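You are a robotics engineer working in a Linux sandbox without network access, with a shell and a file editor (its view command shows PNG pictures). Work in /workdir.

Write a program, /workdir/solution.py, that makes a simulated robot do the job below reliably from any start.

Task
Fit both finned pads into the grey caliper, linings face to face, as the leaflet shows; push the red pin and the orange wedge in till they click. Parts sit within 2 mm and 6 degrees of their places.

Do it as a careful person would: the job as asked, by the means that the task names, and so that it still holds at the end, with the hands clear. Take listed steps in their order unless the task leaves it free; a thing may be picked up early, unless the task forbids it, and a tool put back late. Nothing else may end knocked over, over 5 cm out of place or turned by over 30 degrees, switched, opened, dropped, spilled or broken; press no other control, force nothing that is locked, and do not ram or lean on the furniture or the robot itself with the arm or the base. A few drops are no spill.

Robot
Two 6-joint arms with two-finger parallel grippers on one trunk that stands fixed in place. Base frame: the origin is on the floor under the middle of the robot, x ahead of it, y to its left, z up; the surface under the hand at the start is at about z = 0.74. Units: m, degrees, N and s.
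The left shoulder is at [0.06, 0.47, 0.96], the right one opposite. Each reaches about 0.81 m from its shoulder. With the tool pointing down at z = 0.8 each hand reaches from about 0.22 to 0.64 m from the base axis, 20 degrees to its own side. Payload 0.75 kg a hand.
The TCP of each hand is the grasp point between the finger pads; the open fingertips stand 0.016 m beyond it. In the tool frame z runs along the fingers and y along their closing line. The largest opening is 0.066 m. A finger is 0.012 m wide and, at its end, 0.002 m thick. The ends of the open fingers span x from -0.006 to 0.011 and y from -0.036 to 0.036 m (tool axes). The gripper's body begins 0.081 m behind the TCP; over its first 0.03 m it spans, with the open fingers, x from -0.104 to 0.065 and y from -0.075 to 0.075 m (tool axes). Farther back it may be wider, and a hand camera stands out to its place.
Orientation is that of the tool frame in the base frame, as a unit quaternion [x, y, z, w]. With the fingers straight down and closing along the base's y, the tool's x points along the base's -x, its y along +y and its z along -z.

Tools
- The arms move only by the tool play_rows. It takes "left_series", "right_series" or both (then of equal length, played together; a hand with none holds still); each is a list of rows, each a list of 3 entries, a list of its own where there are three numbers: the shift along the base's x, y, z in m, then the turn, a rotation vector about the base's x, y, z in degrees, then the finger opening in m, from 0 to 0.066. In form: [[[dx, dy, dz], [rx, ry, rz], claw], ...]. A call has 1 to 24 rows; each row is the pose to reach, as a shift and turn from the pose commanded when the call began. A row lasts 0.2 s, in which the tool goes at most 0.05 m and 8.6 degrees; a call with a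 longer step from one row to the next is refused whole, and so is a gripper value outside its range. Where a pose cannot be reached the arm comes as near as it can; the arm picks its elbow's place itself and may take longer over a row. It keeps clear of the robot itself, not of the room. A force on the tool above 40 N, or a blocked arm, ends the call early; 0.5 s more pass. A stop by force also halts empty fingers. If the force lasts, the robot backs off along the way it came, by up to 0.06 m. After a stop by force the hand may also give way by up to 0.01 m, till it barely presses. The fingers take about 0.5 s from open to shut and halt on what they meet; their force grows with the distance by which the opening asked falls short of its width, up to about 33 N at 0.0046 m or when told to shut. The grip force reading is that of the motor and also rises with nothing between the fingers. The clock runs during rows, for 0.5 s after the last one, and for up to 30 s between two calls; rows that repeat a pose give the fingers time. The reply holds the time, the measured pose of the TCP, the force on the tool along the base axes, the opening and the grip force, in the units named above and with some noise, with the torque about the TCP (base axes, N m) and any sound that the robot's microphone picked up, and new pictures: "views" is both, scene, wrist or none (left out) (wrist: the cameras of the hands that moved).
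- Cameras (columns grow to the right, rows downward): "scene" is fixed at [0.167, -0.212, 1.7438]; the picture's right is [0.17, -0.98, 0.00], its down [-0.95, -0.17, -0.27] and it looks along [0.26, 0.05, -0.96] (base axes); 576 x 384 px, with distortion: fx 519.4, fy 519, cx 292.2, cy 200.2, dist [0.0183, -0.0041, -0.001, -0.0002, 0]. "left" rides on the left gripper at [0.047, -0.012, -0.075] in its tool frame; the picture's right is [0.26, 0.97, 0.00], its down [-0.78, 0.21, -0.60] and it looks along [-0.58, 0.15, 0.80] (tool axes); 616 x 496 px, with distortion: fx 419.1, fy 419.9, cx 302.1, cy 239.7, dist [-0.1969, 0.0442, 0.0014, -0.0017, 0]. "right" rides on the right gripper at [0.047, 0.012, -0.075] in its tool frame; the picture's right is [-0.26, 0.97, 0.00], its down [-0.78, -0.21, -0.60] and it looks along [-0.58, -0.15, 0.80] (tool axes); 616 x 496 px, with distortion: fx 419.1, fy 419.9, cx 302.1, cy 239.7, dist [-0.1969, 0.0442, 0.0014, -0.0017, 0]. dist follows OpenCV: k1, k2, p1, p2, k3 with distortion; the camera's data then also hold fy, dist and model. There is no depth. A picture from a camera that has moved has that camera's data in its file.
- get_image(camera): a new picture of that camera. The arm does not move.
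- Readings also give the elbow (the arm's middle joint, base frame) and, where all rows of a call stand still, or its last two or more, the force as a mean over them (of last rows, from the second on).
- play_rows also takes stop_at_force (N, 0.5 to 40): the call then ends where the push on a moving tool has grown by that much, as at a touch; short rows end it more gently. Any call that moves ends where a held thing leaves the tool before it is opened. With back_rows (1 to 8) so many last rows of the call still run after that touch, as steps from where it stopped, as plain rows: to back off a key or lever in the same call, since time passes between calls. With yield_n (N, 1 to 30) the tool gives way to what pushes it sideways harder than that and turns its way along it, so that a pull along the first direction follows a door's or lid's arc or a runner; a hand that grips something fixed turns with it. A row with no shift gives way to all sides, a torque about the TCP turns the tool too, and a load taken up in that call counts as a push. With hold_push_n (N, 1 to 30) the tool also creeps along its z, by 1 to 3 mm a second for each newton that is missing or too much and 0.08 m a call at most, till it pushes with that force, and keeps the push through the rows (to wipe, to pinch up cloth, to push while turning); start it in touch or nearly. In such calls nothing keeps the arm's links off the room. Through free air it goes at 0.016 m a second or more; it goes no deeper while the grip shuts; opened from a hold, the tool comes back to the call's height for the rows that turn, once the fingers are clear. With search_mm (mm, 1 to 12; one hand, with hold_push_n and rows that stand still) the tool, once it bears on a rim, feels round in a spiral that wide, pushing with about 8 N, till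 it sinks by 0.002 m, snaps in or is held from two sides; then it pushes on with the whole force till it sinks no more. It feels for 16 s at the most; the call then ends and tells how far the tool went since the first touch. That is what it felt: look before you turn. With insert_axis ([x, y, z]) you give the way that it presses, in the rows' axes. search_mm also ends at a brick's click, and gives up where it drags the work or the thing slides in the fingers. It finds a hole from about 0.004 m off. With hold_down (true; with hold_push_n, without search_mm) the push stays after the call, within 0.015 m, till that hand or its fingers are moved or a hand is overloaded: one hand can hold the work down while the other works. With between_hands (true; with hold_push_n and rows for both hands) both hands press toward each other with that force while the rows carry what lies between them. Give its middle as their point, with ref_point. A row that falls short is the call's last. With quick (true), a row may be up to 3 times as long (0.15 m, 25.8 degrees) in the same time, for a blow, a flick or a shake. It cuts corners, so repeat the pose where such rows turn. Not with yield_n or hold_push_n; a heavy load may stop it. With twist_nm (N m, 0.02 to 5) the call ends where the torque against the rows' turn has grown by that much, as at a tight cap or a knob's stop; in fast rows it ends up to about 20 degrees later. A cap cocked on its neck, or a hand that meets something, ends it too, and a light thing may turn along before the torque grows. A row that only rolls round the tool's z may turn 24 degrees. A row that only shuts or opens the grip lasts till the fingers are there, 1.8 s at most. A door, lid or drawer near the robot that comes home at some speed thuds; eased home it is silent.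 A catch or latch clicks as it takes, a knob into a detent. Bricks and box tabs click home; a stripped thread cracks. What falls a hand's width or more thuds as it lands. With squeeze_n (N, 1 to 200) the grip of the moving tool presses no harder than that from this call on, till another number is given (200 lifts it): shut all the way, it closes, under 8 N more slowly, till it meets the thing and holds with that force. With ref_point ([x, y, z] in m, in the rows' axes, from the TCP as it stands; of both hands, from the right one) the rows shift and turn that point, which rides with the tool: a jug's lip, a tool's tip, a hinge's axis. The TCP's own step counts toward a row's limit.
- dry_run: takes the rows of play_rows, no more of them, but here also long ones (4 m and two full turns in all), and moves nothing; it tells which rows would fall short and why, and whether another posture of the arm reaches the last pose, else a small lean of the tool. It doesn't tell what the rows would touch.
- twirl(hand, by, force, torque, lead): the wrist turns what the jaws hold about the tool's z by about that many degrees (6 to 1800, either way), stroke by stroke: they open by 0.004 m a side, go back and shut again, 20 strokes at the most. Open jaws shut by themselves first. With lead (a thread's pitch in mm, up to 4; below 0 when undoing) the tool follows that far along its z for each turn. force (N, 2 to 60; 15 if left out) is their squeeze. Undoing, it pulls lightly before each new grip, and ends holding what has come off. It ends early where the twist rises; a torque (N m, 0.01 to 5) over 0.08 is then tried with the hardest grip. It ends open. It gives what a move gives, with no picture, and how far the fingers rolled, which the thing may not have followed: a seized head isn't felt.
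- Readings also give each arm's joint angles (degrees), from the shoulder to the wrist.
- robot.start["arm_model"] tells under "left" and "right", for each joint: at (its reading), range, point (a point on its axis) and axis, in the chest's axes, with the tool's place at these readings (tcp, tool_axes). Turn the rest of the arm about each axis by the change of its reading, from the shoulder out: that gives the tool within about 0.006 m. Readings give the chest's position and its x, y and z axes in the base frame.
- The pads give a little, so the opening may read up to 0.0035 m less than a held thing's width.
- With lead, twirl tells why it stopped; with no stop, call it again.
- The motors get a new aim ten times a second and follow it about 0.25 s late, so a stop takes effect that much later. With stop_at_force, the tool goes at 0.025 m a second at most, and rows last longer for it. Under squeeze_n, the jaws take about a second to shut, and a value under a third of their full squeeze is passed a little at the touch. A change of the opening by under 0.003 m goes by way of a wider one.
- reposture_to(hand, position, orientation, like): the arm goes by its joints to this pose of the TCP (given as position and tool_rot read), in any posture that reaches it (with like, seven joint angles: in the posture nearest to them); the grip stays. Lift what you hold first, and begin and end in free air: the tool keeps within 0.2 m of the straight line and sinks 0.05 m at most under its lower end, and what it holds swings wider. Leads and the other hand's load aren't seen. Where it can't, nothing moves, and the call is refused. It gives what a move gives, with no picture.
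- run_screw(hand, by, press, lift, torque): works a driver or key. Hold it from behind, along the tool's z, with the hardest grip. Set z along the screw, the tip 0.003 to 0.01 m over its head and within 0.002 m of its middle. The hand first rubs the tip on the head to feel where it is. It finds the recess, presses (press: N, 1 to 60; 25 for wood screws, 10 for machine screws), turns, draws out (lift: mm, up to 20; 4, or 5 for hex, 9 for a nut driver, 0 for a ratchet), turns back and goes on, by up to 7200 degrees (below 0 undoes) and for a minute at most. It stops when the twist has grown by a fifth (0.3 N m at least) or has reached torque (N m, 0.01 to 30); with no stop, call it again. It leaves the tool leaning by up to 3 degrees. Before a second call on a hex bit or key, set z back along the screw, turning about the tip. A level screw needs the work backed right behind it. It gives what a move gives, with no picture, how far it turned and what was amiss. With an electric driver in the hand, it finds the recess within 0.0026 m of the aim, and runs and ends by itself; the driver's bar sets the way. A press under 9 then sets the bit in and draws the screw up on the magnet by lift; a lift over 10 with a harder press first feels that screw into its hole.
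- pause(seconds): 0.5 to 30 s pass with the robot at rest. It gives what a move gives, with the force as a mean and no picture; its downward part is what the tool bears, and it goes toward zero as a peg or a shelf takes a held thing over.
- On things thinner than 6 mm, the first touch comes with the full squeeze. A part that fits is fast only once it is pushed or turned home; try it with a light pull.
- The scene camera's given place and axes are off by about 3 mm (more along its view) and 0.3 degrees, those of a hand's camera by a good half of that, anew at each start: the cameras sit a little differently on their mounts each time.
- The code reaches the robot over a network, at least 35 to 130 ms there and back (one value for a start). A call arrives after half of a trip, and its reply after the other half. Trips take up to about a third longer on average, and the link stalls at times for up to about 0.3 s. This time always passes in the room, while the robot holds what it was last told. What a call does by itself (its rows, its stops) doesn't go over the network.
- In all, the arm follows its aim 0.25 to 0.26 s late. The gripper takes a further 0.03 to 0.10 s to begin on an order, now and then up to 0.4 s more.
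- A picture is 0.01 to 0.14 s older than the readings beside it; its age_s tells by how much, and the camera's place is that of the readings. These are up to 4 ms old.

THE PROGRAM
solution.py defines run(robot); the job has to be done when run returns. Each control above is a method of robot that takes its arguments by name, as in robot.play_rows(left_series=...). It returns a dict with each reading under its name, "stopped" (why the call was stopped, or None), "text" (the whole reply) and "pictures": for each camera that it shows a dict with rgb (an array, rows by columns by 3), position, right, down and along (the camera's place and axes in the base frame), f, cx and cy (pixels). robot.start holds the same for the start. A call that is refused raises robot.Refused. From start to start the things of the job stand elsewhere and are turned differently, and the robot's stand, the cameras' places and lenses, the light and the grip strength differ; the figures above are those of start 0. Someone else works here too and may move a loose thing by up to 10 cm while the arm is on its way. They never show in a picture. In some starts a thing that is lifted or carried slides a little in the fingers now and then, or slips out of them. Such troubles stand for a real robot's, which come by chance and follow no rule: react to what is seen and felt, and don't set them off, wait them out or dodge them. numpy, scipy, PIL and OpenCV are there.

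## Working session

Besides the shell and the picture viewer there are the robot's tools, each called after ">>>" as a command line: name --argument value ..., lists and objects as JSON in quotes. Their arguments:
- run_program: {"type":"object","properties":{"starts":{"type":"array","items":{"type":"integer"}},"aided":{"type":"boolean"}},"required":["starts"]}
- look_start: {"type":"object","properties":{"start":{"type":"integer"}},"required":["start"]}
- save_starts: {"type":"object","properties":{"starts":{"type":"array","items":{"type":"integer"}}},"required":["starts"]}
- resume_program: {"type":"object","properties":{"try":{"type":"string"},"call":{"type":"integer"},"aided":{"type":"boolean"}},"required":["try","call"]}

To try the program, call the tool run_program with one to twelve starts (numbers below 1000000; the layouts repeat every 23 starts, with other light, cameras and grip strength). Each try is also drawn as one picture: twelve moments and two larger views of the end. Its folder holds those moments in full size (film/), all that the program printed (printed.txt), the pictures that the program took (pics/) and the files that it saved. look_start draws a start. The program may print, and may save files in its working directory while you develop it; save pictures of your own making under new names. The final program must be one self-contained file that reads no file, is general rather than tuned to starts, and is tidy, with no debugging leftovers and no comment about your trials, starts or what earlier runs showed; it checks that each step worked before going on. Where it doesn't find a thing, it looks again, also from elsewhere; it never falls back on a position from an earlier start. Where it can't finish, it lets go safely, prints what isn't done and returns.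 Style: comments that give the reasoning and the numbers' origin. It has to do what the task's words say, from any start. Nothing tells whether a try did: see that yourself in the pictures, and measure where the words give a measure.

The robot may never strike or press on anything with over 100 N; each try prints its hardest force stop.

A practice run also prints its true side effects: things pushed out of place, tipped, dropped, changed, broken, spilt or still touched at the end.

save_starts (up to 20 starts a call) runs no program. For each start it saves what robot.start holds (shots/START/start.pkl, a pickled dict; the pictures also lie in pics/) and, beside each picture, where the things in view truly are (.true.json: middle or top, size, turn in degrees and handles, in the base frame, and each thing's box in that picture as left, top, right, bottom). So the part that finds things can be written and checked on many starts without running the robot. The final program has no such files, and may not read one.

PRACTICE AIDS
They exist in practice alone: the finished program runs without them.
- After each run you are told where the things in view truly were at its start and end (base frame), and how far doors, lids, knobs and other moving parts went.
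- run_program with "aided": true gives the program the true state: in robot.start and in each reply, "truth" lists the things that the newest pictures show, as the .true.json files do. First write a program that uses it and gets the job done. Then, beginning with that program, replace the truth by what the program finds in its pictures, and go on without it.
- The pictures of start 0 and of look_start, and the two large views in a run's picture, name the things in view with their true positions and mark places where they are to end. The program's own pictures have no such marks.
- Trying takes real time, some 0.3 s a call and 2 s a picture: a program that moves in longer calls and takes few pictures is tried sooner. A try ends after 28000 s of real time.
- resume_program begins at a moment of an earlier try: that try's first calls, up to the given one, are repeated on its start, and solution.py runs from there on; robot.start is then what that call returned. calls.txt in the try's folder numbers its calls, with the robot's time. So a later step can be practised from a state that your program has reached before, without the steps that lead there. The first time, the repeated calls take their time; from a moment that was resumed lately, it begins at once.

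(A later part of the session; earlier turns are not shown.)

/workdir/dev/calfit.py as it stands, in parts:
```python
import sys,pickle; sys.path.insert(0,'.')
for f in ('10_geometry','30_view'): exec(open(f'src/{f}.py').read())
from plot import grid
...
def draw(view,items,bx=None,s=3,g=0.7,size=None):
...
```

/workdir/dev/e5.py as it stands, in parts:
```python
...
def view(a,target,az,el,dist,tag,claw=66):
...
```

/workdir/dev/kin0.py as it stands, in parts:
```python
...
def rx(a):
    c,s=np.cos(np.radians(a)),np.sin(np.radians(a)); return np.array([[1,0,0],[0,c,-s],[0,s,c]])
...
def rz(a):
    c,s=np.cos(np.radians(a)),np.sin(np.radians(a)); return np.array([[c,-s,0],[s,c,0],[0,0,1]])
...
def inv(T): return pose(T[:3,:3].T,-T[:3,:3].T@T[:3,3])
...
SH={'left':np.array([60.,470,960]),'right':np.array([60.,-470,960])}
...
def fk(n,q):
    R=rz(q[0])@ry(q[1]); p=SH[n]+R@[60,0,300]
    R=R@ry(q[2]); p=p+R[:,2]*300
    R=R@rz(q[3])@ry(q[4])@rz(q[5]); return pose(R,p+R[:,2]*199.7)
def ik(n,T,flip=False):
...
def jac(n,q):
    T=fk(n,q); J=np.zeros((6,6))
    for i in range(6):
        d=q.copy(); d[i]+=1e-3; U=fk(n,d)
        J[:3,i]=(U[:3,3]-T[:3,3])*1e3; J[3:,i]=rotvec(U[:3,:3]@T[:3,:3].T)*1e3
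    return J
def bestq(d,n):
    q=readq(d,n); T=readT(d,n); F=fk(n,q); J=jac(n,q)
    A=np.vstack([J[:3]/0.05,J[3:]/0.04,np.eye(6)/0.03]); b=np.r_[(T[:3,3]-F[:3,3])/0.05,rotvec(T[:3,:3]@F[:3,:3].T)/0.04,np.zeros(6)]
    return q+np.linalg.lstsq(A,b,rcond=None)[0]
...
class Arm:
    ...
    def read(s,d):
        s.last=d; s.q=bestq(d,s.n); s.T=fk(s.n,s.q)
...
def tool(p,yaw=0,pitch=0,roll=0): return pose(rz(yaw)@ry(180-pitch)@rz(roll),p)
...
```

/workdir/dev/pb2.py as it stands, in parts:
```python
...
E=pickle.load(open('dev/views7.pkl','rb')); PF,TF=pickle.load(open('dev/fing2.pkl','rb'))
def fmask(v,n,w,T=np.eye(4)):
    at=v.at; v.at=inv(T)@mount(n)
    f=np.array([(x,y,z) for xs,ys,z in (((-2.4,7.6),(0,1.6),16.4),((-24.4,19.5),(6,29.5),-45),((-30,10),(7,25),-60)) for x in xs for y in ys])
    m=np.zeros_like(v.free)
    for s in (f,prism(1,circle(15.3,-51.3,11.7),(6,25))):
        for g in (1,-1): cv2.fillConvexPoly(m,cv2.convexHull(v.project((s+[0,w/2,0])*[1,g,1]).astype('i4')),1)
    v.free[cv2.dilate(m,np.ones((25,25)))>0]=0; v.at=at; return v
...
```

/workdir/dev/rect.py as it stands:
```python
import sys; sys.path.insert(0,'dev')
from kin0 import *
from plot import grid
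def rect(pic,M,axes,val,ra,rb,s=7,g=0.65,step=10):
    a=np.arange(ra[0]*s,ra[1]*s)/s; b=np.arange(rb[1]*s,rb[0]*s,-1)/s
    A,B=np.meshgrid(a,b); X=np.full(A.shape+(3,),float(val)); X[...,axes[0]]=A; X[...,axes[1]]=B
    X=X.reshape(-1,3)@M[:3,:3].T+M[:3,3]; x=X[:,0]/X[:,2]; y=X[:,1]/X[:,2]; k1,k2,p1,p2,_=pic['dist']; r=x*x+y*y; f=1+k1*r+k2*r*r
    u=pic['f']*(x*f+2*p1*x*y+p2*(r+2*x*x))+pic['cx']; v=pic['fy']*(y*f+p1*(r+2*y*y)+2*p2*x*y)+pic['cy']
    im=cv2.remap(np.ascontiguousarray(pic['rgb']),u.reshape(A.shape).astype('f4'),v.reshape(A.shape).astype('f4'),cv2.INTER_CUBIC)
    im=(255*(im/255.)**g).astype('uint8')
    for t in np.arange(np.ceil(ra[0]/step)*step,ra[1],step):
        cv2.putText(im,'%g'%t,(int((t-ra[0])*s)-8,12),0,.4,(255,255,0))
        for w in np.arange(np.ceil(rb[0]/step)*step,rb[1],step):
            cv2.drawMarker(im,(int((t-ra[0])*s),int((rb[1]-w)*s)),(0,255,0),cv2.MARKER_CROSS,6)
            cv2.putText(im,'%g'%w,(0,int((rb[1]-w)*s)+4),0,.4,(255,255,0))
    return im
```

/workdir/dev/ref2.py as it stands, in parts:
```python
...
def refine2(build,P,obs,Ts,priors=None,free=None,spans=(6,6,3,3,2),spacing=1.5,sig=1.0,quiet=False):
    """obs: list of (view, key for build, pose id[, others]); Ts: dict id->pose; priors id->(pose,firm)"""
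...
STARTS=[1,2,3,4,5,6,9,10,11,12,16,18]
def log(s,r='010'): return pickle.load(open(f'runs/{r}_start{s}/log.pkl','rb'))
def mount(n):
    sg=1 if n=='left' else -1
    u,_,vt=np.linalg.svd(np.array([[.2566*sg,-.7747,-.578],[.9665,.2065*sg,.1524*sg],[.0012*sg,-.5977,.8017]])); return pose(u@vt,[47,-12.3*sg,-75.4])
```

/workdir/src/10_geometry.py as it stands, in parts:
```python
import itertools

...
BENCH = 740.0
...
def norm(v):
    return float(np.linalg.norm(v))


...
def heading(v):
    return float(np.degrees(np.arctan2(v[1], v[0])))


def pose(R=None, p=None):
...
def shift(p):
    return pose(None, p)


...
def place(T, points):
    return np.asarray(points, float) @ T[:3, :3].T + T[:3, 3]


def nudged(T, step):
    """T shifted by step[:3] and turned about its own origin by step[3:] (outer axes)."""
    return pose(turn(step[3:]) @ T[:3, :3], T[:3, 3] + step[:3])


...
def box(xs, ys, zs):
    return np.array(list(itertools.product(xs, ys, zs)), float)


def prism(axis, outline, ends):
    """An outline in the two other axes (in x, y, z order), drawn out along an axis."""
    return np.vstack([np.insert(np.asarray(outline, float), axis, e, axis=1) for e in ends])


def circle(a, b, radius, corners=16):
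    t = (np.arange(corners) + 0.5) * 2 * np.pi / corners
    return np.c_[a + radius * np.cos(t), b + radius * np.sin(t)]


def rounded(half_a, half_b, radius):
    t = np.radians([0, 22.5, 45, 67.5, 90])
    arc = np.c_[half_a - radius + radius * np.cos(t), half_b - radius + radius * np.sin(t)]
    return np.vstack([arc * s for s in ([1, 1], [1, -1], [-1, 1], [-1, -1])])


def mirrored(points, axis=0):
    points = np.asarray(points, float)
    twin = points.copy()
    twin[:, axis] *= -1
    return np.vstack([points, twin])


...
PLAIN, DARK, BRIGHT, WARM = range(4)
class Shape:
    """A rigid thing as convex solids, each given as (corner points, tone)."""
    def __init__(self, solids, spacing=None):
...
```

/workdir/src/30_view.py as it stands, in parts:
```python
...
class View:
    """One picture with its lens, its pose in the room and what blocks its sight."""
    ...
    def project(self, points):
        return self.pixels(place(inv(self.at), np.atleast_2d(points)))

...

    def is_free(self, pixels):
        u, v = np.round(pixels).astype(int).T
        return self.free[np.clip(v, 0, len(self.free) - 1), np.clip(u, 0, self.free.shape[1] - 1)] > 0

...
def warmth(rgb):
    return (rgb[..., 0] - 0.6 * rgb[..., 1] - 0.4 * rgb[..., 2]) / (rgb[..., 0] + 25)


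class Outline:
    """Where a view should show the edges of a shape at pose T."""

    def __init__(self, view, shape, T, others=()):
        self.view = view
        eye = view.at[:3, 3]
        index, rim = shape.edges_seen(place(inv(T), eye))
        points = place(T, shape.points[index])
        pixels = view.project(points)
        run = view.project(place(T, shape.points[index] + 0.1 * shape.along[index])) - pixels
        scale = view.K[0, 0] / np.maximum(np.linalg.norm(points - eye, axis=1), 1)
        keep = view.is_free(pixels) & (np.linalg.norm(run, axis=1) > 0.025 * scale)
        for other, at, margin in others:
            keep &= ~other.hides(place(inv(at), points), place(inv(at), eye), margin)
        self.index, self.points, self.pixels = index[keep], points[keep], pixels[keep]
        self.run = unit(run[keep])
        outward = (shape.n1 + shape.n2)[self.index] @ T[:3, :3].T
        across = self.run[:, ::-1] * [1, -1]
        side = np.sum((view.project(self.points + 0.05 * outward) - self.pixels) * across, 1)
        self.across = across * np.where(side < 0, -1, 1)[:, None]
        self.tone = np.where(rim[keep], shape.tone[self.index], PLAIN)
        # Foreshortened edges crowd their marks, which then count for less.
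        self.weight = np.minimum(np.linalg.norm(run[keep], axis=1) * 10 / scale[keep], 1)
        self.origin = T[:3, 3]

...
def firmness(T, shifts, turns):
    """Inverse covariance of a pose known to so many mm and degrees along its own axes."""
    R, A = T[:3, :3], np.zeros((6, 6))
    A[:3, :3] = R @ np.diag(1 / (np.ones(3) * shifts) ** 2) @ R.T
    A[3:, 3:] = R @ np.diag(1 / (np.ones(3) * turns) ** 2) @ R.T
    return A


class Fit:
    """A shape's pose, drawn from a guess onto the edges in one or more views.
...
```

View /workdir/v/a.png

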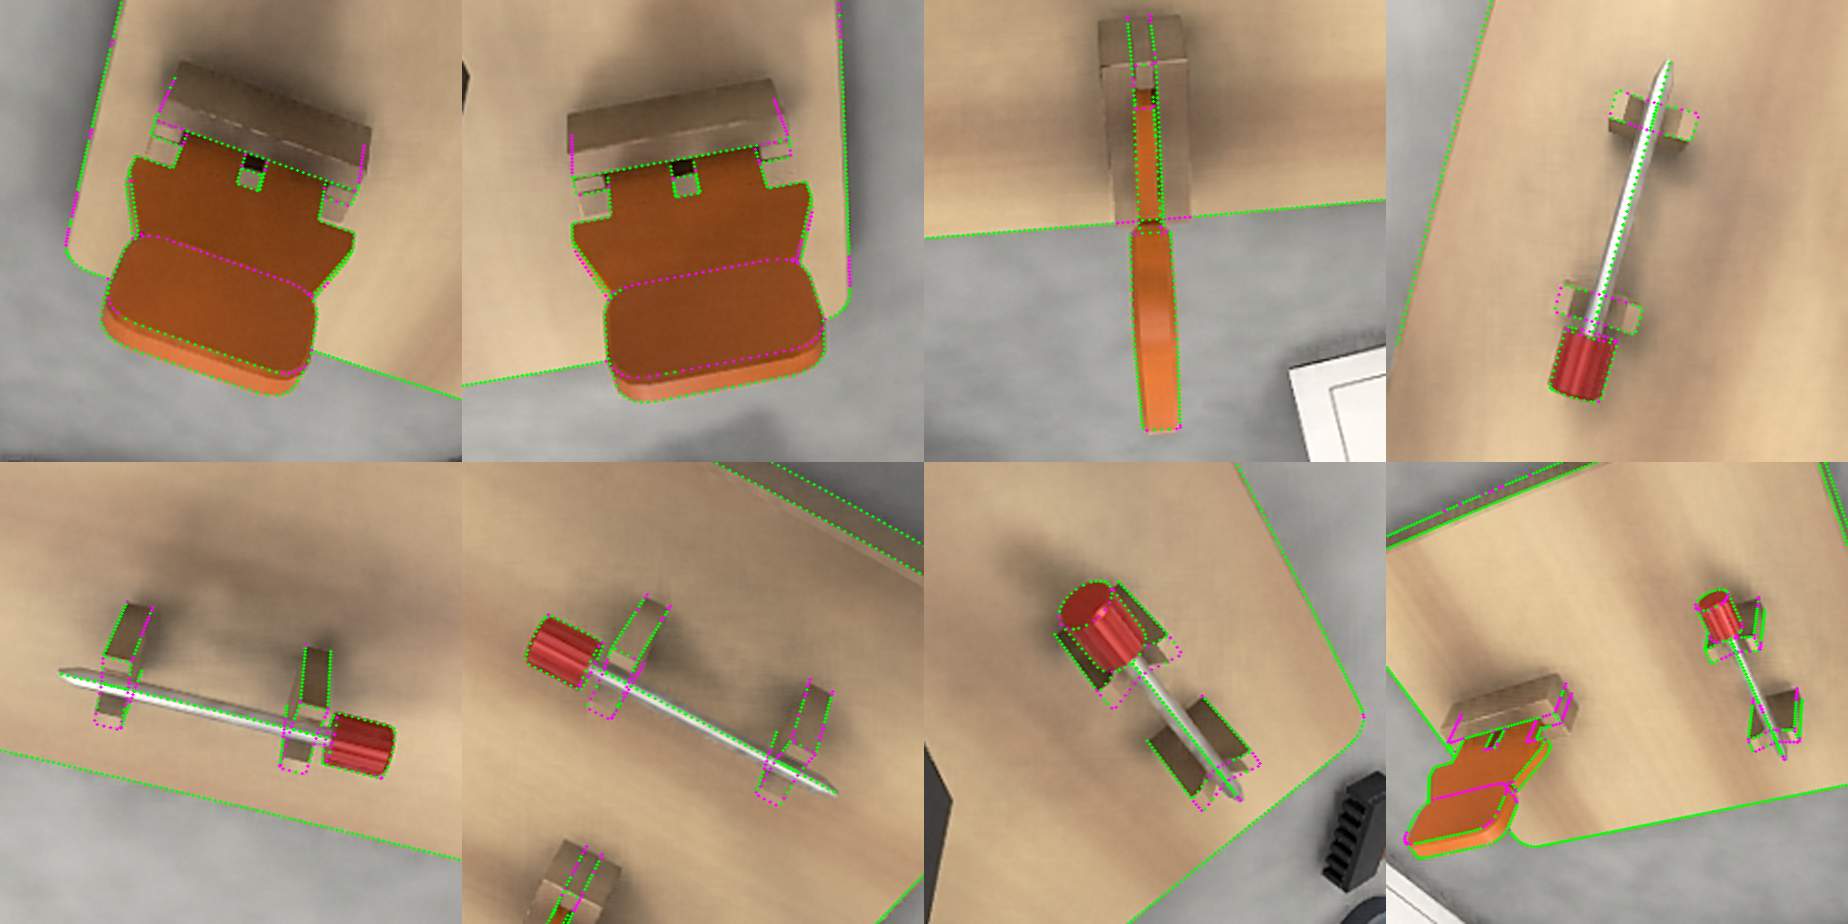

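```bash
cd /workdir && rm v/a.png; cat > dev/pb3.py <<'E'
from pb2 import *
from rect import rect
P,Ts=pickle.load(open('dev/pb2.pkl','rb'))
es=[E[k] for k in '219 226 233 238'.split()]+[e for e in log(0,'009') if e['tag'] in('pin','pinboard')]
ims=[rect(es[i]['d']['pictures']['right'],inv(View(es[i]['d']['pictures']['right']).at)@Ts[i]@shift([P['px'],P['py'],P['pz']]),(1,0),0,(-3,53),(-7,7),16,.8,5) for i in (4,)]
Q=dict(bx=40,by=55,br=6,bz=11,hy=25,hl=24,hw=6.3,hz=24,sl=19,sw=2.3)
def bq(p,key=0):
    p=NS(**p); S=[(prism(2,rounded(p.bx,p.by,p.br),(.75,p.bz)),WARM)]
    for c in (p.hy,-p.hy):
        for s in (1,-1): S+=[(box((-p.hl,p.hl),(c+s*p.sw,c+s*p.hw),(p.bz,p.hz)),PLAIN),(box((s*p.sl,s*p.hl),(c-p.sw,c+p.sw),(p.bz,p.hz)),PLAIN)]
    return S
es=[E[k] for k in E if int(k)>=246]+[e for e in log(0,'009') if e['tag']=='survey'][:1]
views=[fmask(View(e['d']['pictures'][e['n']]),e['n'],66) for e in es]; T=pose(rz(-1),[342,-10,740]); sh=Shape(bq(Q),1.5); Ts={}
for i,v in enumerate(views): Ts[i]=max([Fit([v],sh,nudged(T,np.r_[a,b,0,0,0,0]),firmness(T,4,1.5),16) for a in(-6,0,6) for b in (-6,0,6)],key=lambda f:f.score).at
Q,Ts=refine2(bq,Q,[(v,0,i) for i,v in enumerate(views)],Ts,{i:(T,firmness(T,5,2)) for i in Ts},[k for k in Q if k not in('bx','by')],spans=(6,6,3,3,2),spacing=.8,sig=3)
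import padfit
es=[e for e in log(0,'009') if e['tag']=='padA']; views=[fmask(View(e['d']['pictures'][e['n']]),e['n'],66) for e in es]
PP=dict(t=.9,w=18,w0=15.9,z1=2.6,z2=13.4,w3=15.6,z3=15.65,nw=8.95,nz=27.3,lw=13,lb=14.5,l0=1.5,l1=13.5,m0=.6,m1=14.5,ly=3.05,hz=21.4,hr=2.1,fw=13.9,f1=39,fy=.85,ff=-7.9)
def pad(p,key=0):
    p=NS(**p)
    return [(prism(1,mirrored([(p.w0,0),(p.w,p.z1),(p.w,p.z2),(p.w3,p.z3)]),(-p.t,p.t)),WARM),(box((-p.nw,p.nw),(-p.t,p.t),(p.z3,p.nz)),WARM),
       (np.vstack([box((-p.lw,p.lw),(p.ly,),(p.l0,p.l1)),box((-p.lb,p.lb),(p.t,),(p.m0,p.m1))]),PLAIN),(prism(1,circle(0,p.hz,p.hr,12),(-p.t-.1,p.t+.1)),PLAIN),(box((-p.fw,p.fw),(p.ff,p.fy),(p.nz,p.f1)),DARK)]
T=pose(rz(-56+90)@rx(76),[412,-123,744])@shift([0,0,-19]); sh=Shape(pad(PP),1); Ts={}
for i,v in enumerate(views): Ts[i]=max([Fit([v],sh,nudged(T,np.r_[a,b,0,0,0,0]),firmness(T,4,3),16) for a in(-6,0,6) for b in (-6,0,6)],key=lambda f:f.score).at
PP,Ts=refine2(pad,PP,[(v,0,i) for i,v in enumerate(views)],Ts,{i:(T,firmness(T,5,3)) for i in Ts},[k for k in PP if k not in('w','t')],spans=(6,3,3,2),spacing=.5,sig=1)
sh=Shape(pad(PP),1)
row=[rect(e['d']['pictures']['right'],inv(v.at)@Ts[i],(0,2),.9,(-22,22),(-3,44),9,.6,10) for i,(e,v) in list(enumerate(zip(es,views)))[:2]]+[cv2.resize(draw(views[i],[(sh,Ts[i])],size=(400,400),g=.55),(396,423)) for i in (2,3)]
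a=np.hstack(row); b=np.zeros((ims[0].shape[0],a.shape[1],3),'uint8'); b[:,:ims[0].shape[1]]=ims[0]
cv2.imwrite('v/a.png',np.vstack([b,a])[...,::-1])
E
python3 dev/pb3.py
```

```text
br=5.59, bz=10.14?, hy=24.36, hl=24.18, hw=6.79, hz=24.95?, sl=19.57, sw=2.19
w0=15.99, z1=3.14, z2=13.76, w3=14.09, z3=17.24, nw=8.98, nz=27.70, lw=13.07, lb=14.43, l0=1.22, l1=14.69, m0=-0.02, m1=16.19?, ly=3.32, hz=21.73, hr=2.12, fw=13.98, f1=39.33, fy=0.74, ff=-7.60
```

View /workdir/v/a.png

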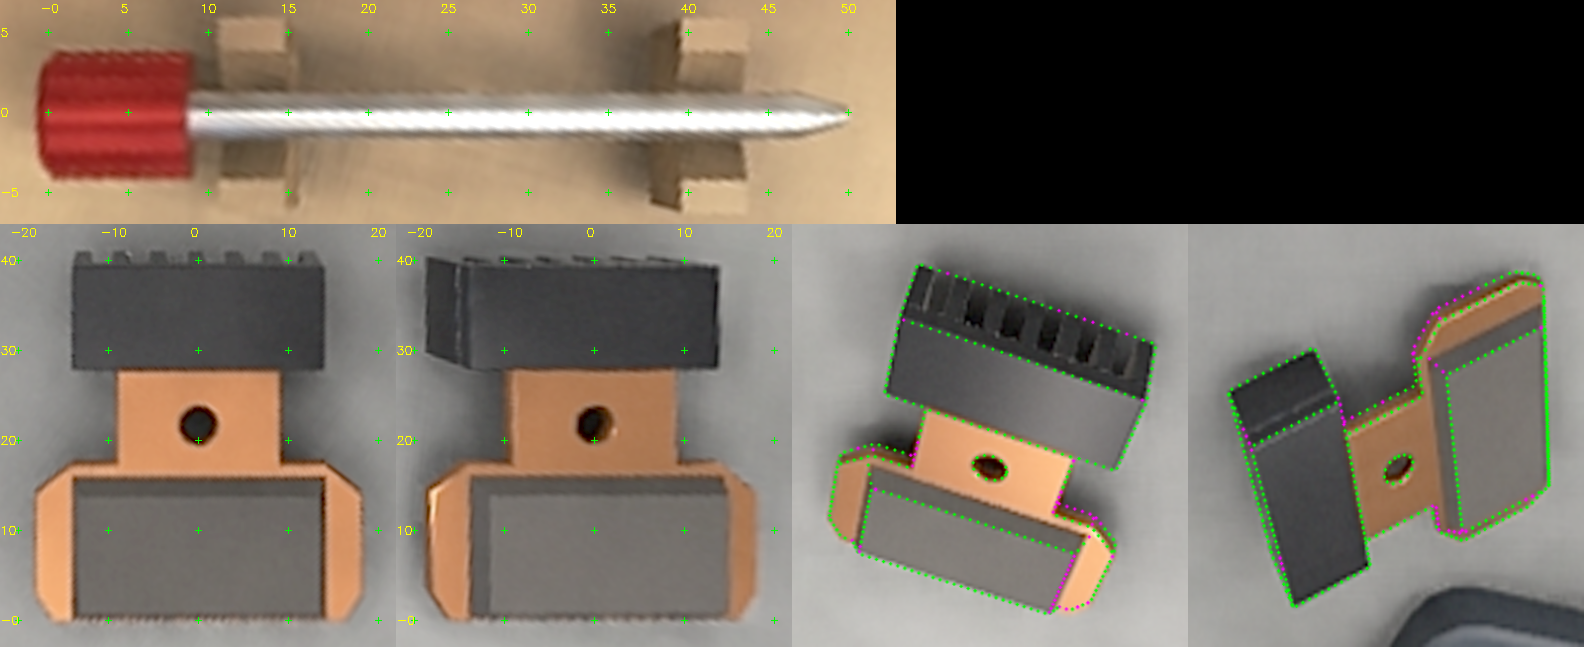

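```bash
cd /workdir && rm v/a.png; cat > src/20_parts.py <<'E'
# ---------------------------------------------------------------- the parts
# All sizes are measured off the parts in close pictures.


def caliper_solids():
    """Origin on the bench under the slot, x along the slot, the pin's bushing towards -y."""
    solids = [(prism(2, rounded(65, 35, 8.3), (0, 6)), DARK),
              (box((-44.5, 44.5), (-9.6, 9.6), (6, 44)), PLAIN),
              (box((-18.4, 18.4), (-6.5, 6.5), (70, 72)), PLAIN),
              (prism(1, circle(0, 95.5, 4.5), (-20, -23)), PLAIN)]
    solids += [(prism(2, circle(x, y, 4.65, 12), (6, 9.1)), BRIGHT) for x in (-54, 54) for y in (-24, 24)]
    end = [prism(2, circle(37, 0, 7.6, 12), (44, 73.1)),  # post
           prism(2, np.vstack([circle(37, 0, 9.2), [(26, 9), (26, -9)]]), (73.1, 80.8)),  # ear
           prism(2, circle(37, 0, 4.25, 12), (80.8, 86.5)),  # bolt
           mirrored([(18.4, 20, 100), (18.4, 20, 70), (22, 17, 100), (27, 15, 92), (27, 15, 70)], 1),
           mirrored([(18.4, 2, 100), (16, 2, 100), (18.4, 3.35, 97.9), (14.6, 3.35, 97.9),
                     (18.4, 3.35, 70), (14.6, 3.35, 70)], 1),  # rib between the two pockets
           prism(1, circle(23.7, 78, 3, 12), (-12, -19.5))]  # screw
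    wall = prism(0, [(6.5, 100), (20, 100), (20, 70), (5.7, 70), (5.7, 98)], (-18.4, 18.4))
    cap = prism(1, circle(0, 80.1, 9.5, 24), (20, 22.3))
    for side in (1, -1):
        solids += [(points * [side, 1, 1], PLAIN) for points in end]
        solids += [(wall * [1, side, 1], PLAIN), (cap * [1, side, 1], WARM)]
    return solids


def holder_solids(x, y, half_length, half_width, top):
    """Four wooden walls, 4.5 thick, round an upright slot."""
    walls = [box((-half_length - 4.5, half_length + 4.5), (half_width, half_width + 4.5), (10.8, top)),
             box((half_length, half_length + 4.5), (-half_width, half_width), (10.8, top))]
    return [(wall * [side, side, 1] + [x, y, 0], PLAIN) for wall in walls for side in (1, -1)]


def finger_solids(opening):
    """Both fingers in the tool's axes. Their inner faces lean 5.6 degrees, so the tips grip."""
    sections = [((-2.4, 7.6), (0, 1.6), 16.4), ((-20.8, 17.6), (5.05, 25), -35), ((-24.4, 19.5), (6.05, 25), -45)]
    blade = np.vstack([box(xs, ys, (z,)) for xs, ys, z in sections])
    heel = prism(1, np.vstack([circle(15.3, -51.3, 11.7), [(-24.4, -45), (-28, -55), (-22, -63)]]), (6, 25))
    return [((points + [0, opening / 2, 0]) * [1, side, 1], DARK) for points in (blade, heel) for side in (1, -1)]


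CALIPER = Shape(caliper_solids(), 1.5)

# Origin in the middle of the lower edge, x across, y towards the lining, z up to the fins.
PAD = Shape([(prism(1, mirrored([(16, 0), (18, 3), (18, 13.6), (14, 17)]), (-0.9, 0.9)), WARM),
             (box((-9, 9), (-0.9, 0.9), (17, 27.4)), WARM),
             (np.vstack([box((-14.3, 14.3), (0.9,), (0.3, 15.8)), box((-13.1, 13.1), (3.2,), (1, 14.5))]), PLAIN),
             (prism(1, circle(0, 21.5, 2.1, 12), (-1, 1)), PLAIN),
             (box((-14, 14), (-7.6, 0.8), (27.4, 39)), DARK)], 1.0)

# Origin at the back of the head, y towards the point.
PIN = Shape([(prism(1, circle(0, 0, 4), (0, 9)), WARM),
             (np.vstack([prism(1, circle(0, 0, 1.5, 12), (9, 46)), prism(1, circle(0, 0, 0.3, 12), (50,))]), PLAIN)],
            0.8)

# Origin between the tips of the fork, x across, z up to the tab.
WEDGE = Shape([(box((-12, -1.9), (-1.35, 1.35), (0, 20.5)), WARM),
               (box((1.9, 12), (-1.35, 1.35), (0, 20.5)), WARM),
               (box((-12, 12), (-1.35, 1.35), (20.5, 23)), WARM),
               (prism(1, mirrored([(18, 22.3), (18, 26), (13, 38.6)]), (-1.35, 1.35)), WARM),
               (prism(1, rounded(13.8, 8, 4.4) + [0, 46.6], (-2.5, 2.5)), WARM)], 1.0)

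PAD_BOARD = Shape([(prism(2, rounded(40, 55, 6), (0.7, 10.8)), WARM)]
                  + holder_solids(0, -24.5, 19.6, 2.2, 24.5) + holder_solids(0, 24.5, 19.6, 2.2, 24.5), 2.5)

PIN_BOARD = Shape([(prism(2, rounded(65, 55, 6), (0.7, 10.8)), WARM)] + holder_solids(35, 0, 13, 1.75, 24)
                  + [(prism(1, [(-35, 10.8), (-35, 24), (x, 28), (x, 10.8)], (y - 2, y + 2)), PLAIN)
                     for x in (-41, -29) for y in (-8.4, 20.1)], 2.5)


E
python3 - <<'E'
s=open('src/30_view.py').read()
s=s.replace('''    def is_free(self, pixels):''','''    def block(self, solids, T, margin):
        """Leave out what these solids, at pose T, cover, and so many pixels round it."""
        cover = np.zeros_like(self.free)
        for points, _ in solids:
            cv2.fillConvexPoly(cover, cv2.convexHull(self.project(place(T, points)).round().astype(np.int32)), 1)
        self.free[cv2.dilate(cover, cv2.getStructuringElement(cv2.MORPH_ELLIPSE, (2 * margin + 1,) * 2)) > 0] = 0

    @functools.cached_property
    def edge_maps(self):
        """For each tone and 16 outward directions: how clear an edge lies near, at half size."""
        small = cv2.GaussianBlur(self.rgb, (0, 0), 1.0)[::2, ::2]
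        light = np.log(small.mean(2) + 30)
        slopes = [np.dstack([cv2.Sobel(image, cv2.CV_32F, *order) for order in ((1, 0), (0, 1))]) / 4
                  for image in (light, 2.5 * warmth(small))]
        maps = np.zeros((4, 16, *light.shape), np.float32)
        for k in range(16):
            for tone, slope, sign in ((DARK, slopes[0], 1), (WARM, slopes[1], -1)):
                size = np.linalg.norm(slope, axis=2) + 1e-6
                facing = np.clip(sign * slope @ rz(22.5 * k)[:2, 0] / size, 0, 1) ** 8
                clear = (facing * size / (size + 0.15) * self.free[::2, ::2]).astype(np.float32)
                maps[tone, k] = cv2.GaussianBlur(cv2.dilate(clear, np.ones((2, 2))), (0, 0), 0.7)
        maps[BRIGHT] = np.roll(maps[DARK], 8, 0)
        maps[PLAIN] = np.max([maps[DARK], maps[BRIGHT], maps[WARM], np.roll(maps[WARM], 8, 0)], 0)
        # Print and clutter answer to every direction, which says nothing about a shape.
        for family in maps:
            family -= cv2.GaussianBlur(family.mean(0), (0, 0), 3)
        return maps

    def is_free(self, pixels):''')
s=s.replace('''def __init__(self, view, shape, T, others=()):
        self.view = view''','''def __init__(self, view, shape, T, others=(), whole=False):
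        self.view = view''')
s=s.replace("keep = view.is_free(pixels) & (np","keep = (whole | view.is_free(pixels)) & (np")
s+='''def seek(view, shape, stances, low, high, count):
    """The likeliest poses of a shape that stands in one of the stances, anywhere in an area."""
    maps, tile, found = view.edge_maps, 50, []
    pitch = 2.5 * (view.at[2, 3] - BENCH) / view.K[0, 0]
    steps = np.arange(-tile / 2, tile / 2, pitch) + pitch / 2
    steps = np.array(list(itertools.product(steps, steps)), np.float32)
    for spot in itertools.product(*[np.arange(a + tile / 2, b + tile / 2, tile) for a, b in zip(low, high)]):
        if not view.is_free(view.project(np.c_[steps[::7] + spot, np.full(len(steps[::7]), BENCH)])).any():
            continue
        for stance in stances:
            T = shift([*spot, BENCH]) @ stance
            outline = Outline(view, shape, T, whole=True)
            some = slice(None, None, len(outline.index) // 70 + 1)
            points, pixels, across = outline.points[some], outline.pixels[some], outline.across[some]
            drift = np.stack([view.project(points + axis) - pixels for axis in (X, Y)]).astype(np.float32)
            u, v = (np.clip((pixels[:, k] + steps @ drift[..., k]) / 2 + 1, 0, maps.shape[3 - k] - 1).astype(int)
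                    for k in (0, 1))
            way = np.round(np.arctan2(across[:, 1], across[:, 0]) * 8 / np.pi).astype(int) % 16
            weight = outline.weight[some] * np.where(outline.tone[some] == PLAIN, 1, 2)
            scores = maps[outline.tone[some], way, v, u] @ weight / weight.sum()
            found.append((scores.max(), shift([*steps[scores.argmax()], 0]) @ T))
    best = []
    for score, T in sorted(found, key=lambda item: -item[0]):
        if len(best) == count:
            break
        if all(np.abs(place(T - other, shape.corners)).max() > 12 for _, other in best):
            best.append((score, T))
    return best


'''
open('src/30_view.py','w').write(s)
s=open('src/10_geometry.py').read().replace("import itertools","import functools\nimport itertools",1); open('src/10_geometry.py','w').write(s)
s=open('dev/calfit.py').read().replace("('10_geometry','30_view')","('10_geometry','20_parts','30_view')"); open('dev/calfit.py','w').write(s)
E
cat > dev/seek1.py <<'E'
from ref2 import *
import time
out={}
for s in STARTS:
    L=log(s); t0=time.time(); res=[]
    for e in L:
        if e['tag'] not in('survey',): continue
        n=e['n']; v=View(e['d']['pictures'][n]); v.block(finger_solids(66),v.at@inv(mount(n)),14)
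        c=seek(v,CALIPER,[pose(rz(a)) for a in range(-18,19,6)],(390,-200),(570,250),3)
        fs=[(sc,Fit([v],CALIPER,T,firmness(T,(10,10,10),(2,2,4)),6)) for sc,T in c]
        if fs: res.append(max(fs,key=lambda x:x[1].score*min(1,x[1].count/400)))
    print(s,'%.1fs'%(time.time()-t0),' | '.join('%.2f %.2f %3d %s %.0f'%(sc,f.score,f.count,f.at[:3,3].round().astype(int),heading(f.at[:,0])) for sc,f in res))
    out[s]=max(res,key=lambda x:x[0])[1].at
pickle.dump(out,open('dev/calpos.pkl','wb'))
E
python3 dev/seek1.py
```

```text
1 5.1s 0.07 0.16 655 [584 -11 744] -1 | 0.13 0.54 674 [461  75 736] -3 | 0.07 0.25 387 [502  85 730] 2 | 0.30 0.57 839 [443  91 741] 2
2 5.3s 0.09 0.13 911 [ 593 -141  732] 11 | 0.35 0.49 925 [447 -29 743] -1 | 0.08 0.12 898 [577 229 742] -1 | 0.10 0.54 572 [443 -21 746] 1
3 5.7s 0.19 0.59 570 [461 -78 735] -1 | 0.34 0.60 785 [455 -74 740] -2 | 0.08 0.15 862 [599 228 730] -4 | 0.17 0.68 279 [459 -61 742] 3
4 5.8s 0.11 0.18 622 [ 424 -106  737] 14 | 0.21 0.51 758 [440  54 748] 1 | 0.10 0.14 912 [422 197 745] 1 | 0.37 0.49 951 [449  37 740] 0
5 4.9s 0.10 0.67 264 [445 -59 741] 1 | 0.35 0.57 810 [445 -62 739] 1 | 0.06 0.10 910 [600 178 722] -20 | 0.17 0.74 248 [448 -57 733] -1
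6 4.9s 0.13 0.18 669 [ 427 -108  743] -4 | 0.23 0.56 687 [453  73 739] -1 | 0.13 0.69 276 [450 110 728] 2 | 0.20 0.54 839 [451 110 739] 2
9 4.8s 0.08 0.14 529 [ 400 -122  743] -23 | 0.24 0.57 729 [462  68 740] -4 | 0.09 0.20 406 [513  82 735] -0 | 0.33 0.51 831 [446  83 742] 0
10 5.1s 0.35 0.52 965 [ 503 -114  739] -0 | 0.37 0.53 925 [ 501 -115  738] -0 | 0.06 0.07 943 [492 209 740] 1 | 0.09 0.18 478 [415 -18 743] 1
11 4.8s 0.08 0.35 159 [410 -68 741] 5 | 0.26 0.54 844 [491  79 735] 4 | 0.13 0.77 178 [491  76 740] -1 | 0.36 0.58 865 [495  80 741] -1
12 4.9s 0.08 0.13 902 [ 550 -120  724] 15 | 0.35 0.57 929 [448 -25 740] 1 | 0.09 0.14 750 [423 175 740] 3 | 0.27 0.57 666 [455 -23 739] 1
16 5.0s 0.14 0.39 890 [ 486 -100  745] 3 | 0.27 0.45 921 [ 493 -102  737] 3 | 0.05 0.08 982 [596  96 730] -7 | 0.11 0.15 901 [426  43 736] -3
18 5.1s 0.23 0.55 733 [ 452 -109  745] -1 | 0.38 0.60 913 [ 445 -109  739] -1 | 0.10 0.10 901 [448 232 735] -0 | 0.07 0.17 907 [595   0 728] -11
```

```bash
cd /workdir
cat > dev/err1.py <<'E'
from ref2 import *
import kin0
C=pickle.load(open('dev/calpos.pkl','rb')); _,TF=pickle.load(open('dev/fing2.pkl','rb')); D=[]
for s in STARTS:
    L=log(s); p=C[s][:3,3]; true=np.array([round(p[0]/50)*50,round((p[1]+15)/50)*50-15,740]); print(s,true,end=' ')
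    for e in L:
        if e['tag'] not in('survey','cal','f28'): continue
        n=e['n']; v=View(e['d']['pictures'][n]); v.block(finger_solids(1000*e['d'][n+'_width']),v.at@inv(mount(n))@TF[s,n],4)
        c=seek(v,CALIPER,[pose(rz(a)) for a in (-3,3)],true[:2]-25,true[:2]+25,2)
        fs=[Fit([v],CALIPER,T,firmness(T,(10,10,10),(3,3,4)),r) for sc,T in c for r in (6,16)]
        if not fs: continue
        f=max(fs,key=lambda f:f.score); f=Fit([v],CALIPER,f.at,firmness(f.at,10,5),3)
        if f.score>.42 and f.count>350:
            print('%.2f'%f.score,end=' '); D.append(dict(s=s,n=n,q=kin0.bestq(e['d'],n),cq=e['cq'],rep=v.at,at=f.at,firm=f.firm,true=true,TF=TF[s,n],tag=e['tag']))
    print()
pickle.dump(D,open('dev/err1.pkl','wb'))
E
time python3 dev/err1.py
cat > dev/err2.py <<'E'
from ref2 import *
import kin0
D=pickle.load(open('dev/err1.pkl','rb'))
for d in D:
    if d['s'] in (1,6,10):
        cam=shift(d['true'])@inv(d['at'])@d['rep']; tool=cam@inv(mount(d['n']))@d['TF']; F=kin0.fk(d['n'],d['q'])
        g=gap(tool,F); print(d['s'],d['n'][0],d['q'].round().astype(int),g.round(1),'tool axes',gap(inv(F)@tool,np.eye(4)).round(1))
E
python3 dev/err2.py
```

```text
1 [450  85 740] 0.54 0.50 0.60 0.54 0.49 0.53 0.57 0.58 0.59 0.59 0.65 0.57 
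2 [450 -15 740] 0.49 0.46 0.44 0.50 0.54 0.49 0.48 0.52 0.64 0.61 0.56 0.52 0.52 
3 [450 -65 740] 0.58 0.60 0.49 0.62 0.54 0.56 0.59 0.59 0.58 0.58 0.53 0.62 0.62 
4 [450  35 740] 0.51 0.59 0.60 0.58 0.57 0.58 0.49 0.53 0.52 0.54 0.56 0.61 
5 [450 -65 740] 0.57 0.66 0.63 0.61 0.65 0.56 0.56 0.64 0.52 0.57 0.55 0.58 0.60 
6 [450  85 740] 0.54 0.53 0.59 0.51 0.62 0.64 0.65 0.54 0.55 0.67 0.55 0.57 0.57 0.53 
9 [450  85 740] 0.56 0.63 0.59 0.59 0.62 0.59 0.51 0.57 0.50 0.50 0.47 0.57 0.48 
10 [ 500 -115  740] 0.52 0.53 0.56 0.63 0.55 0.60 0.52 0.57 0.56 
11 [500  85 740] 0.54 0.58 0.53 0.56 0.52 0.59 0.58 0.55 0.53 0.58 0.61 0.55 0.57 
12 [450 -15 740] 0.57 0.56 0.50 0.49 0.68 0.54 0.54 0.56 0.57 0.60 0.67 0.62 0.63 
16 [ 500 -115  740] 0.45 0.49 0.44 0.42 0.49 0.60 0.67 0.67 
18 [ 450 -115  740] 0.55 0.60 0.63 0.62 0.65 0.70 0.61 0.65 0.56 0.70 0.56 0.55 0.56 
1 r [ 48  44  36  18 114  39] [2.5 0.9 2.1 0.7 1.3 3. ] tool axes [-1.7  0.5 -2.9  0.2  1.4 -3. ]
1 r [ 65  59  30 -21  51 167] [ 5.5  0.7 -1.6 -2.1 -0.1  1.4] tool axes [-0.6  3.8  4.3  0.8 -1.1 -2.1]
1 r [  54   59   27    0   60 -129] [ 4.   0.8 -1.7 -1.5  0.2  2.3] tool axes [ 3.1  0.6  3.  -0.6 -1.4 -2.3]
1 r [58 57 38 11 49 87] [ 3.   1.4 -0.9 -1.  -0.3  2.3] tool axes [-1.9  1.9  2.1  1.1  0.6 -2.2]
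1 r [ 59  57  37   4  48 105] [ 3.2  1.6 -1.1 -1.4 -0.4  2.2] tool axes [-1.4  2.3  2.6  1.3  0.1 -2.3]
1 r [ 58  43  66  14  22 120] [ 3.6  2.2 -1.4 -1.3 -0.6  1.8] tool axes [-0.7  2.6  3.6  1.1 -0.3 -2. ]
1 l [-44  33  56 -17 107 -33] [-1.7  0.1 -5.  -0.8 -2.  -1.9] tool axes [-0.3  0.2  5.3 -0.5 -2.   2.1]
1 l [ -25   34   70  -17   72 -164] [-0.4  2.1 -1.7  0.6 -2.8 -2.5] tool axes [-1.7 -1.8  1.1  1.7  1.2  3.1]
1 l [-49  31  74  29  84  75] [-1.  -0.9  0.4  0.4 -0.9 -3.5] tool axes [-1.  -0.3 -1.  -2.1  1.   2.8]
1 l [-13  28  84 -23  71 121] [-0.6  3.8 -3.4  0.9 -2.5 -2.5] tool axes [ 3.7 -3.   1.9 -0.5  1.9  3.1]
1 l [-25  11 107 -10  39 149] [-1.5  1.4  1.5  1.4 -2.8 -2.7] tool axes [-0.7 -1.1 -2.3 -0.   1.9  3.7]
1 l [-44  32  57 -17 106 -33] [-1.9  0.1 -5.2 -0.8 -2.1 -2. ] tool axes [-0.1  0.2  5.5 -0.5 -2.   2.1]
6 r [ 48  45  35  18 115  39] [-0.8  6.7  0.   1.3  0.2  0.7] tool axes [-1.   6.7  0.3 -1.  -0.  -1.2]
6 r [59 48 40  2 69 64] [-0.6  5.3  0.5  0.8  0.3  0.7] tool axes [ 1.1  5.1  1.2 -0.9  0.6 -0.4]
6 r [42 44 62 49 49 89] [ 2.1  3.5  2.2  0.9 -0.6 -0.4] tool axes [ 3.1  3.2  1.2 -0.9  0.7 -0.2]
6 r [48 36 75 36 44 22] [ 0.7  4.   1.5  0.8 -0.4 -0.1] tool axes [-1.   4.   1.3 -0.8 -0.5 -0.1]
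6 r [  62   48   43  -26   61 -128] [-0.1  5.  -0.7  0.2  0.3  0.8] tool axes [ 0.6 -4.8  1.7  0.7 -0.3 -0.4]
6 r [ 58  48  43  -6  53 161] [-0.1  5.1  0.7  0.6 -0.1  0.6] tool axes [ 4.7 -1.2  1.7  0.3  0.7 -0.3]
6 l [-28  11  90 -10  99 -13] [-3.1 -0.  -0.9 -4.2 -1.4 -2. ] tool axes [ 2.5 -0.7  2.   2.7 -2.2  3.5]
6 l [-44  32  57 -16 107 -33] [-4.  -0.9 -1.8 -4.4 -0.4 -2.2] tool axes [ 2.7 -1.6  3.2  3.  -1.2  3.7]
6 l [-35  26  85  -1  60  93] [-1.6  2.7  1.4 -2.4 -1.4 -2.3] tool axes [ 1.2 -2.7 -1.9 -2.5 -1.4  2.1]
6 l [-36  41  56 -16  82 -91] [-1.8  1.1  1.5 -3.3 -1.8 -2.1] tool axes [ 0.5  2.  -1.5  2.6  1.9  2.9]
6 l [ -25   44   48  -23   84 -168] [ 0.5  3.3  4.2 -3.1 -2.8 -1.7] tool axes [-0.8 -1.2 -5.2 -1.3  3.2  2.9]
6 l [ -23   33   82  -42   59 -118] [ 3.7  6.5  4.2 -1.7 -3.5  0. ] tool axes [-0.9 -4.1 -7.5  1.8  2.7  2.2]
6 l [-29  48  44 -22 103  -8] [-2.2  2.   1.  -4.3 -1.8 -1.8] tool axes [ 3.   0.7 -0.4  2.4 -2.4  3.6]
6 l [-44  34  57 -17 106 -32] [-4.2 -1.  -1.5 -4.5 -0.5 -2. ] tool axes [ 2.9 -1.8  3.   3.1 -1.3  3.6]
10 r [ 33  15  83  13 100  19] [ 0.7  2.9 -1.  -0.7 -0.2  0.7] tool axes [-1.7  2.5  0.7  0.9  0.  -0.4]
10 r [ 48  43  38  18 113  39] [ 1.6  4.1 -1.7 -0.7 -0.3  0.3] tool axes [-3.1  3.4  1.   0.9 -0.1 -0. ]
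10 r [ 14  43  65  33  94 -63] [-0.6  3.7 -2.1 -0.7 -0.   0.7] tool axes [-2.4 -0.1  3.6  0.   0.9 -0.3]
10 r [  38   28   79   -2   58 -159] [ 1.2  4.4 -1.6 -1.  -0.3  0.7] tool axes [ 2.  -3.7  2.4 -0.9 -0.1 -0.9]
10 r [ 47  47  44 -13 103 -29] [ 1.4  3.6 -0.6 -0.9 -0.2  0.4] tool axes [-3.9 -0.4 -0.6  0.6  0.8 -0.3]
10 r [ 48  37  62 -20  86 -79] [ 2.   3.6 -0.2 -0.9 -0.3  0.5] tool axes [-1.5 -3.8 -0.5 -0.2  0.9 -0.6]
10 r [ 55  35  65 -22  92 -19] [ 2.1  3.5 -0.1 -0.8 -0.2  0.6] tool axes [-3.8 -1.3 -0.8  0.6  0.6 -0.6]
10 l [ -53   51   37  -10   60 -132] [  1.5   7.5 -15.9   6.6  -0.8   2.8] tool axes [-14.3   3.1   9.8   0.8  -7.1  -0.7]
10 l [-56  49  43  10  57 147] [ 4.6  7.3 -8.   5.  -1.9  3.2] tool axes [-2.8 -9.6  6.2  6.3 -0.2 -0.1]
real	0m53.189s
user	1m39.132s
sys	0m0.208s
```

```bash
cd /workdir && cat > dev/err3.py <<'E'
import os; os.environ['OMP_NUM_THREADS']=os.environ['OPENBLAS_NUM_THREADS']='1'
from ref2 import *
import kin0
from scipy.optimize import minimize
from scipy.linalg import block_diag
D=pickle.load(open('dev/err1.pkl','rb'))
def carry(p,c):
    d=c-p; A=np.eye(6); A[:3,3:]=-np.radians(np.array([[0,-d[2],d[1]],[d[2],0,-d[0]],[-d[1],d[0],0]])); return A
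G={}
for d in D:
    n,q=d['n'],d['q']; F=kin0.fk(n,q); cam=F@inv(d['TF'])@mount(n); seen=cam@inv(d['rep'])@d['at']
    y=gap(shift(d['true']),seen); c=seen[:3,3]; A=carry(F[:3,3],c); J=A@kin0.jac(n,q); Rt=block_diag(F[:3,:3],F[:3,:3]); Ac=carry(cam[:3,3],c)
    Jw=kin0.jac(n,q); com=Jw[2]+np.radians(np.cross(Jw[3:].T,-130*F[:3,2]))[:,2]; tq=-com*57.3/500
    fr=np.clip((d['cq']-q-[0,-.8,-.57,-.2,-.35,0])/[.12,1.1,.33,.1,.15,.15],-1,1)
    B={'shift':np.eye(6)[:,:3],'rot':A[:,3:],'toolrot':(A@Rt)[:,3:],'mrot':(Ac@Rt)[:,3:],'mpos':Rt[:,:3],'calyaw':np.eye(6)[:,5:],'baserot':carry(kin0.SH[n],c)[:,3:]}
    for j in range(6): B['j%d'%j]=J[:,j:j+1]
    q0=kin0.ik(n,kin0.tool([330,150 if n=='left' else -150,850])); J0=np.vstack([kin0.jac(n,q0)[:3],np.zeros((3,6))])
    B['jcompA']=(J-J0)[:,:3]; B['jcompW']=(J-J0)[:,3:]
    B['jrotA']=A[:,3:]@Jw[3:,:3]; B['jrotW']=A[:,3:]@Jw[3:,3:]
    nul=np.linalg.svd(J0[:3])[2][3:].T; B['null']=J@nul
    B['sag']=(J*tq)[:,1:3]; B['sagW']=(J*tq)[:,3:]; B['play']=J*fr
    B['scale']=np.r_[(c+[0,0,60]-cam[:3,3])/100,0,0,0][:,None]
    Nn={'meas':np.linalg.inv(d['firm']),'npos':A[:,:3]@A[:,:3].T,'nrot':A[:,3:]@A[:,3:].T,'njA':J[:,:3]@J[:,:3].T,'njW':J[:,3:]@J[:,3:].T,'nscale':B['scale']@B['scale'].T}
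    G.setdefault((d['s'],n),[]).append((y,B,Nn))
names=list(B)+list(Nn); data=[]
for k,g in G.items():
    Ks=[(lambda M:M@M.T)(np.vstack([b[x] for _,b,_ in g])) for x in B]+[block_diag(*[n[x] for _,_,n in g]) for x in Nn]
    data.append((np.concatenate([y for y,_,_ in g]),np.array(Ks)))
def nll(ls):
    v=np.exp(2*ls); f=0; gr=0
    for y,Ks in data:
        K=np.tensordot(v,Ks,1); Ki=np.linalg.inv(K); a=Ki@y; f+=.5*(y@a+np.linalg.slogdet(K)[1]); gr=gr+np.tensordot(Ks,Ki-np.outer(a,a),2)*v
    return f,gr
def fit(off=()):
    o=minimize(nll,np.array([-9 if k in off else -1. for k in names]),jac=True,bounds=[(-9,-9) if k in off else (-7,3) for k in names])
    print(round(o.fun,1),{k:round(float(np.exp(x)),3) for k,x in zip(names,o.x) if x>-5})
fit(); fit(('jrotA','jrotW','rot')); fit(('jrotA','jrotW','rot','jcompA','jcompW','null')); fit(('play',))
E
time python3 dev/err3.py
```

```text
-597.4 {'rot': 0.023, 'toolrot': 0.033, 'mpos': 0.473, 'calyaw': 0.404, 'baserot': 0.152, 'j0': 0.2, 'j2': 0.155, 'j3': 1.162, 'j4': 1.175, 'j5': 1.549, 'jcompA': 0.025, 'jcompW': 1.642, 'jrotW': 0.103, 'null': 0.505, 'sagW': 0.37, 'scale': 0.217, 'meas': 0.717, 'npos': 0.134, 'nrot': 0.034, 'njW': 0.016, 'nscale': 0.097}
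-594.5 {'shift': 0.007, 'toolrot': 0.033, 'mpos': 0.484, 'calyaw': 0.407, 'baserot': 0.164, 'j0': 0.195, 'j2': 0.154, 'j3': 1.166, 'j4': 1.178, 'j5': 1.561, 'jcompA': 0.033, 'jcompW': 1.649, 'null': 0.48, 'sagW': 0.362, 'scale': 0.223, 'meas': 0.714, 'npos': 0.149, 'nrot': 0.038, 'njW': 0.01, 'nscale': 0.102}
-548.4 {'shift': 4.176, 'toolrot': 0.03, 'mpos': 0.495, 'calyaw': 0.187, 'baserot': 0.177, 'j0': 0.445, 'j2': 0.258, 'j3': 2.012, 'j4': 1.496, 'j5': 2.321, 'sag': 0.073, 'sagW': 0.375, 'scale': 0.232, 'meas': 0.725, 'npos': 0.147, 'nrot': 0.037, 'njW': 0.01, 'nscale': 0.104}
-597.4 {'toolrot': 0.033, 'mpos': 0.473, 'calyaw': 0.404, 'baserot': 0.152, 'j0': 0.2, 'j2': 0.159, 'j3': 1.162, 'j4': 1.172, 'j5': 1.551, 'jcompW': 1.64, 'jrotA': 0.022, 'jrotW': 0.104, 'null': 0.507, 'sagW': 0.37, 'scale': 0.217, 'meas': 0.717, 'npos': 0.135, 'nrot': 0.034, 'njW': 0.016, 'nscale': 0.097}
real	0m1.798s
user	0m1.725s
sys	0m0.072s
```

```bash
cd /workdir && cat >> dev/err3.py <<'E'
sd={'shift':4.2,'mrot':.1,'mpos':.5,'calyaw':.1,'baserot':.18,'j0':.4,'j1':.25,'j2':.25,'j3':2,'j4':2,'j5':2.2,'sag':.2,'sagW':.5,'scale':.25,'meas':.72,'npos':.14,'nrot':.04,'nscale':.1}
v=np.array([sd.get(k,0)**2 for k in names]); R={}
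for (k,g),(y,Ks) in zip(G.items(),data):
    a=np.linalg.solve(np.tensordot(v,Ks,1),y)
    for x in B:
        if x in sd: R.setdefault(x,[]).append(sd[x]**2*np.vstack([b[x] for _,b,_ in g]).T@a)
for x,r in R.items(): r=np.array(r); print(x,'right',r[0::2].mean(0),'left',r[1::2].mean(0),'sd',r.std(0),'max',np.abs(r).max(0))
print(tq)
X_=np.c_[np.hstack([R['j3'],R['j4']]),np.ones(24)]
for h in (0,1):
    c,res,*_=np.linalg.lstsq(X_[h::2],np.array(R['shift'])[h::2],rcond=None); print(c,np.sqrt(res/9))
E
python3 dev/err3.py | tail -n +5
```

```text
shift right [ 0.38  5.03 -0.35] left [-2.46  4.53  0.59] sd [4.4  2.64 0.92] max [9.22 8.51 2.01]
mrot right [-0.03 -0.    0.01] left [-0.02 -0.02 -0.  ] sd [0.05 0.04 0.01] max [0.2  0.14 0.02]
mpos right [ 0.68  0.03 -0.04] left [ 0.63 -0.02 -0.  ] sd [0.22 0.2  0.25] max [1.02 0.59 0.61]
calyaw right [-0.01] left [-0.01] sd [0.03] max [0.09]
baserot right [-0.07  0.03  0.03] left [ 0.08 -0.03 -0.01] sd [0.13 0.16 0.07] max [0.38 0.39 0.16]
j0 right [0.14] left [-0.07] sd [0.36] max [0.78]
j1 right [0.] left [0.05] sd [0.1] max [0.26]
j2 right [-0.02] left [0.02] sd [0.19] max [0.44]
j3 right [-0.54] left [0.56] sd [1.98] max [7.1]
j4 right [0.07] left [-0.56] sd [1.48] max [3.1]
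j5 right [-0.02] left [0.12] sd [2.28] max [4.91]
sag right [ 0.01 -0.02] left [0.04 0.02] sd [0.08 0.1 ] max [0.16 0.24]
sagW right [ 0.12  0.05 -0.  ] left [ 0.08  0.08 -0.  ] sd [0.19 0.25 0.  ] max [0.51 0.6  0.  ]
scale right [0.08] left [0.04] sd [0.17] max [0.47]
[ 0.    1.21  0.66  0.    0.06 -0.  ]
[[ 0.07 -0.95  0.01]
 [ 2.97  0.12 -0.21]
 [ 0.2   4.52 -0.32]] [1.47 0.66 0.59]
[[-0.93 -1.37  0.01]
 [ 3.22 -0.17  0.13]
 [-0.13  5.2   0.66]] [2.   0.65 1.07]
```

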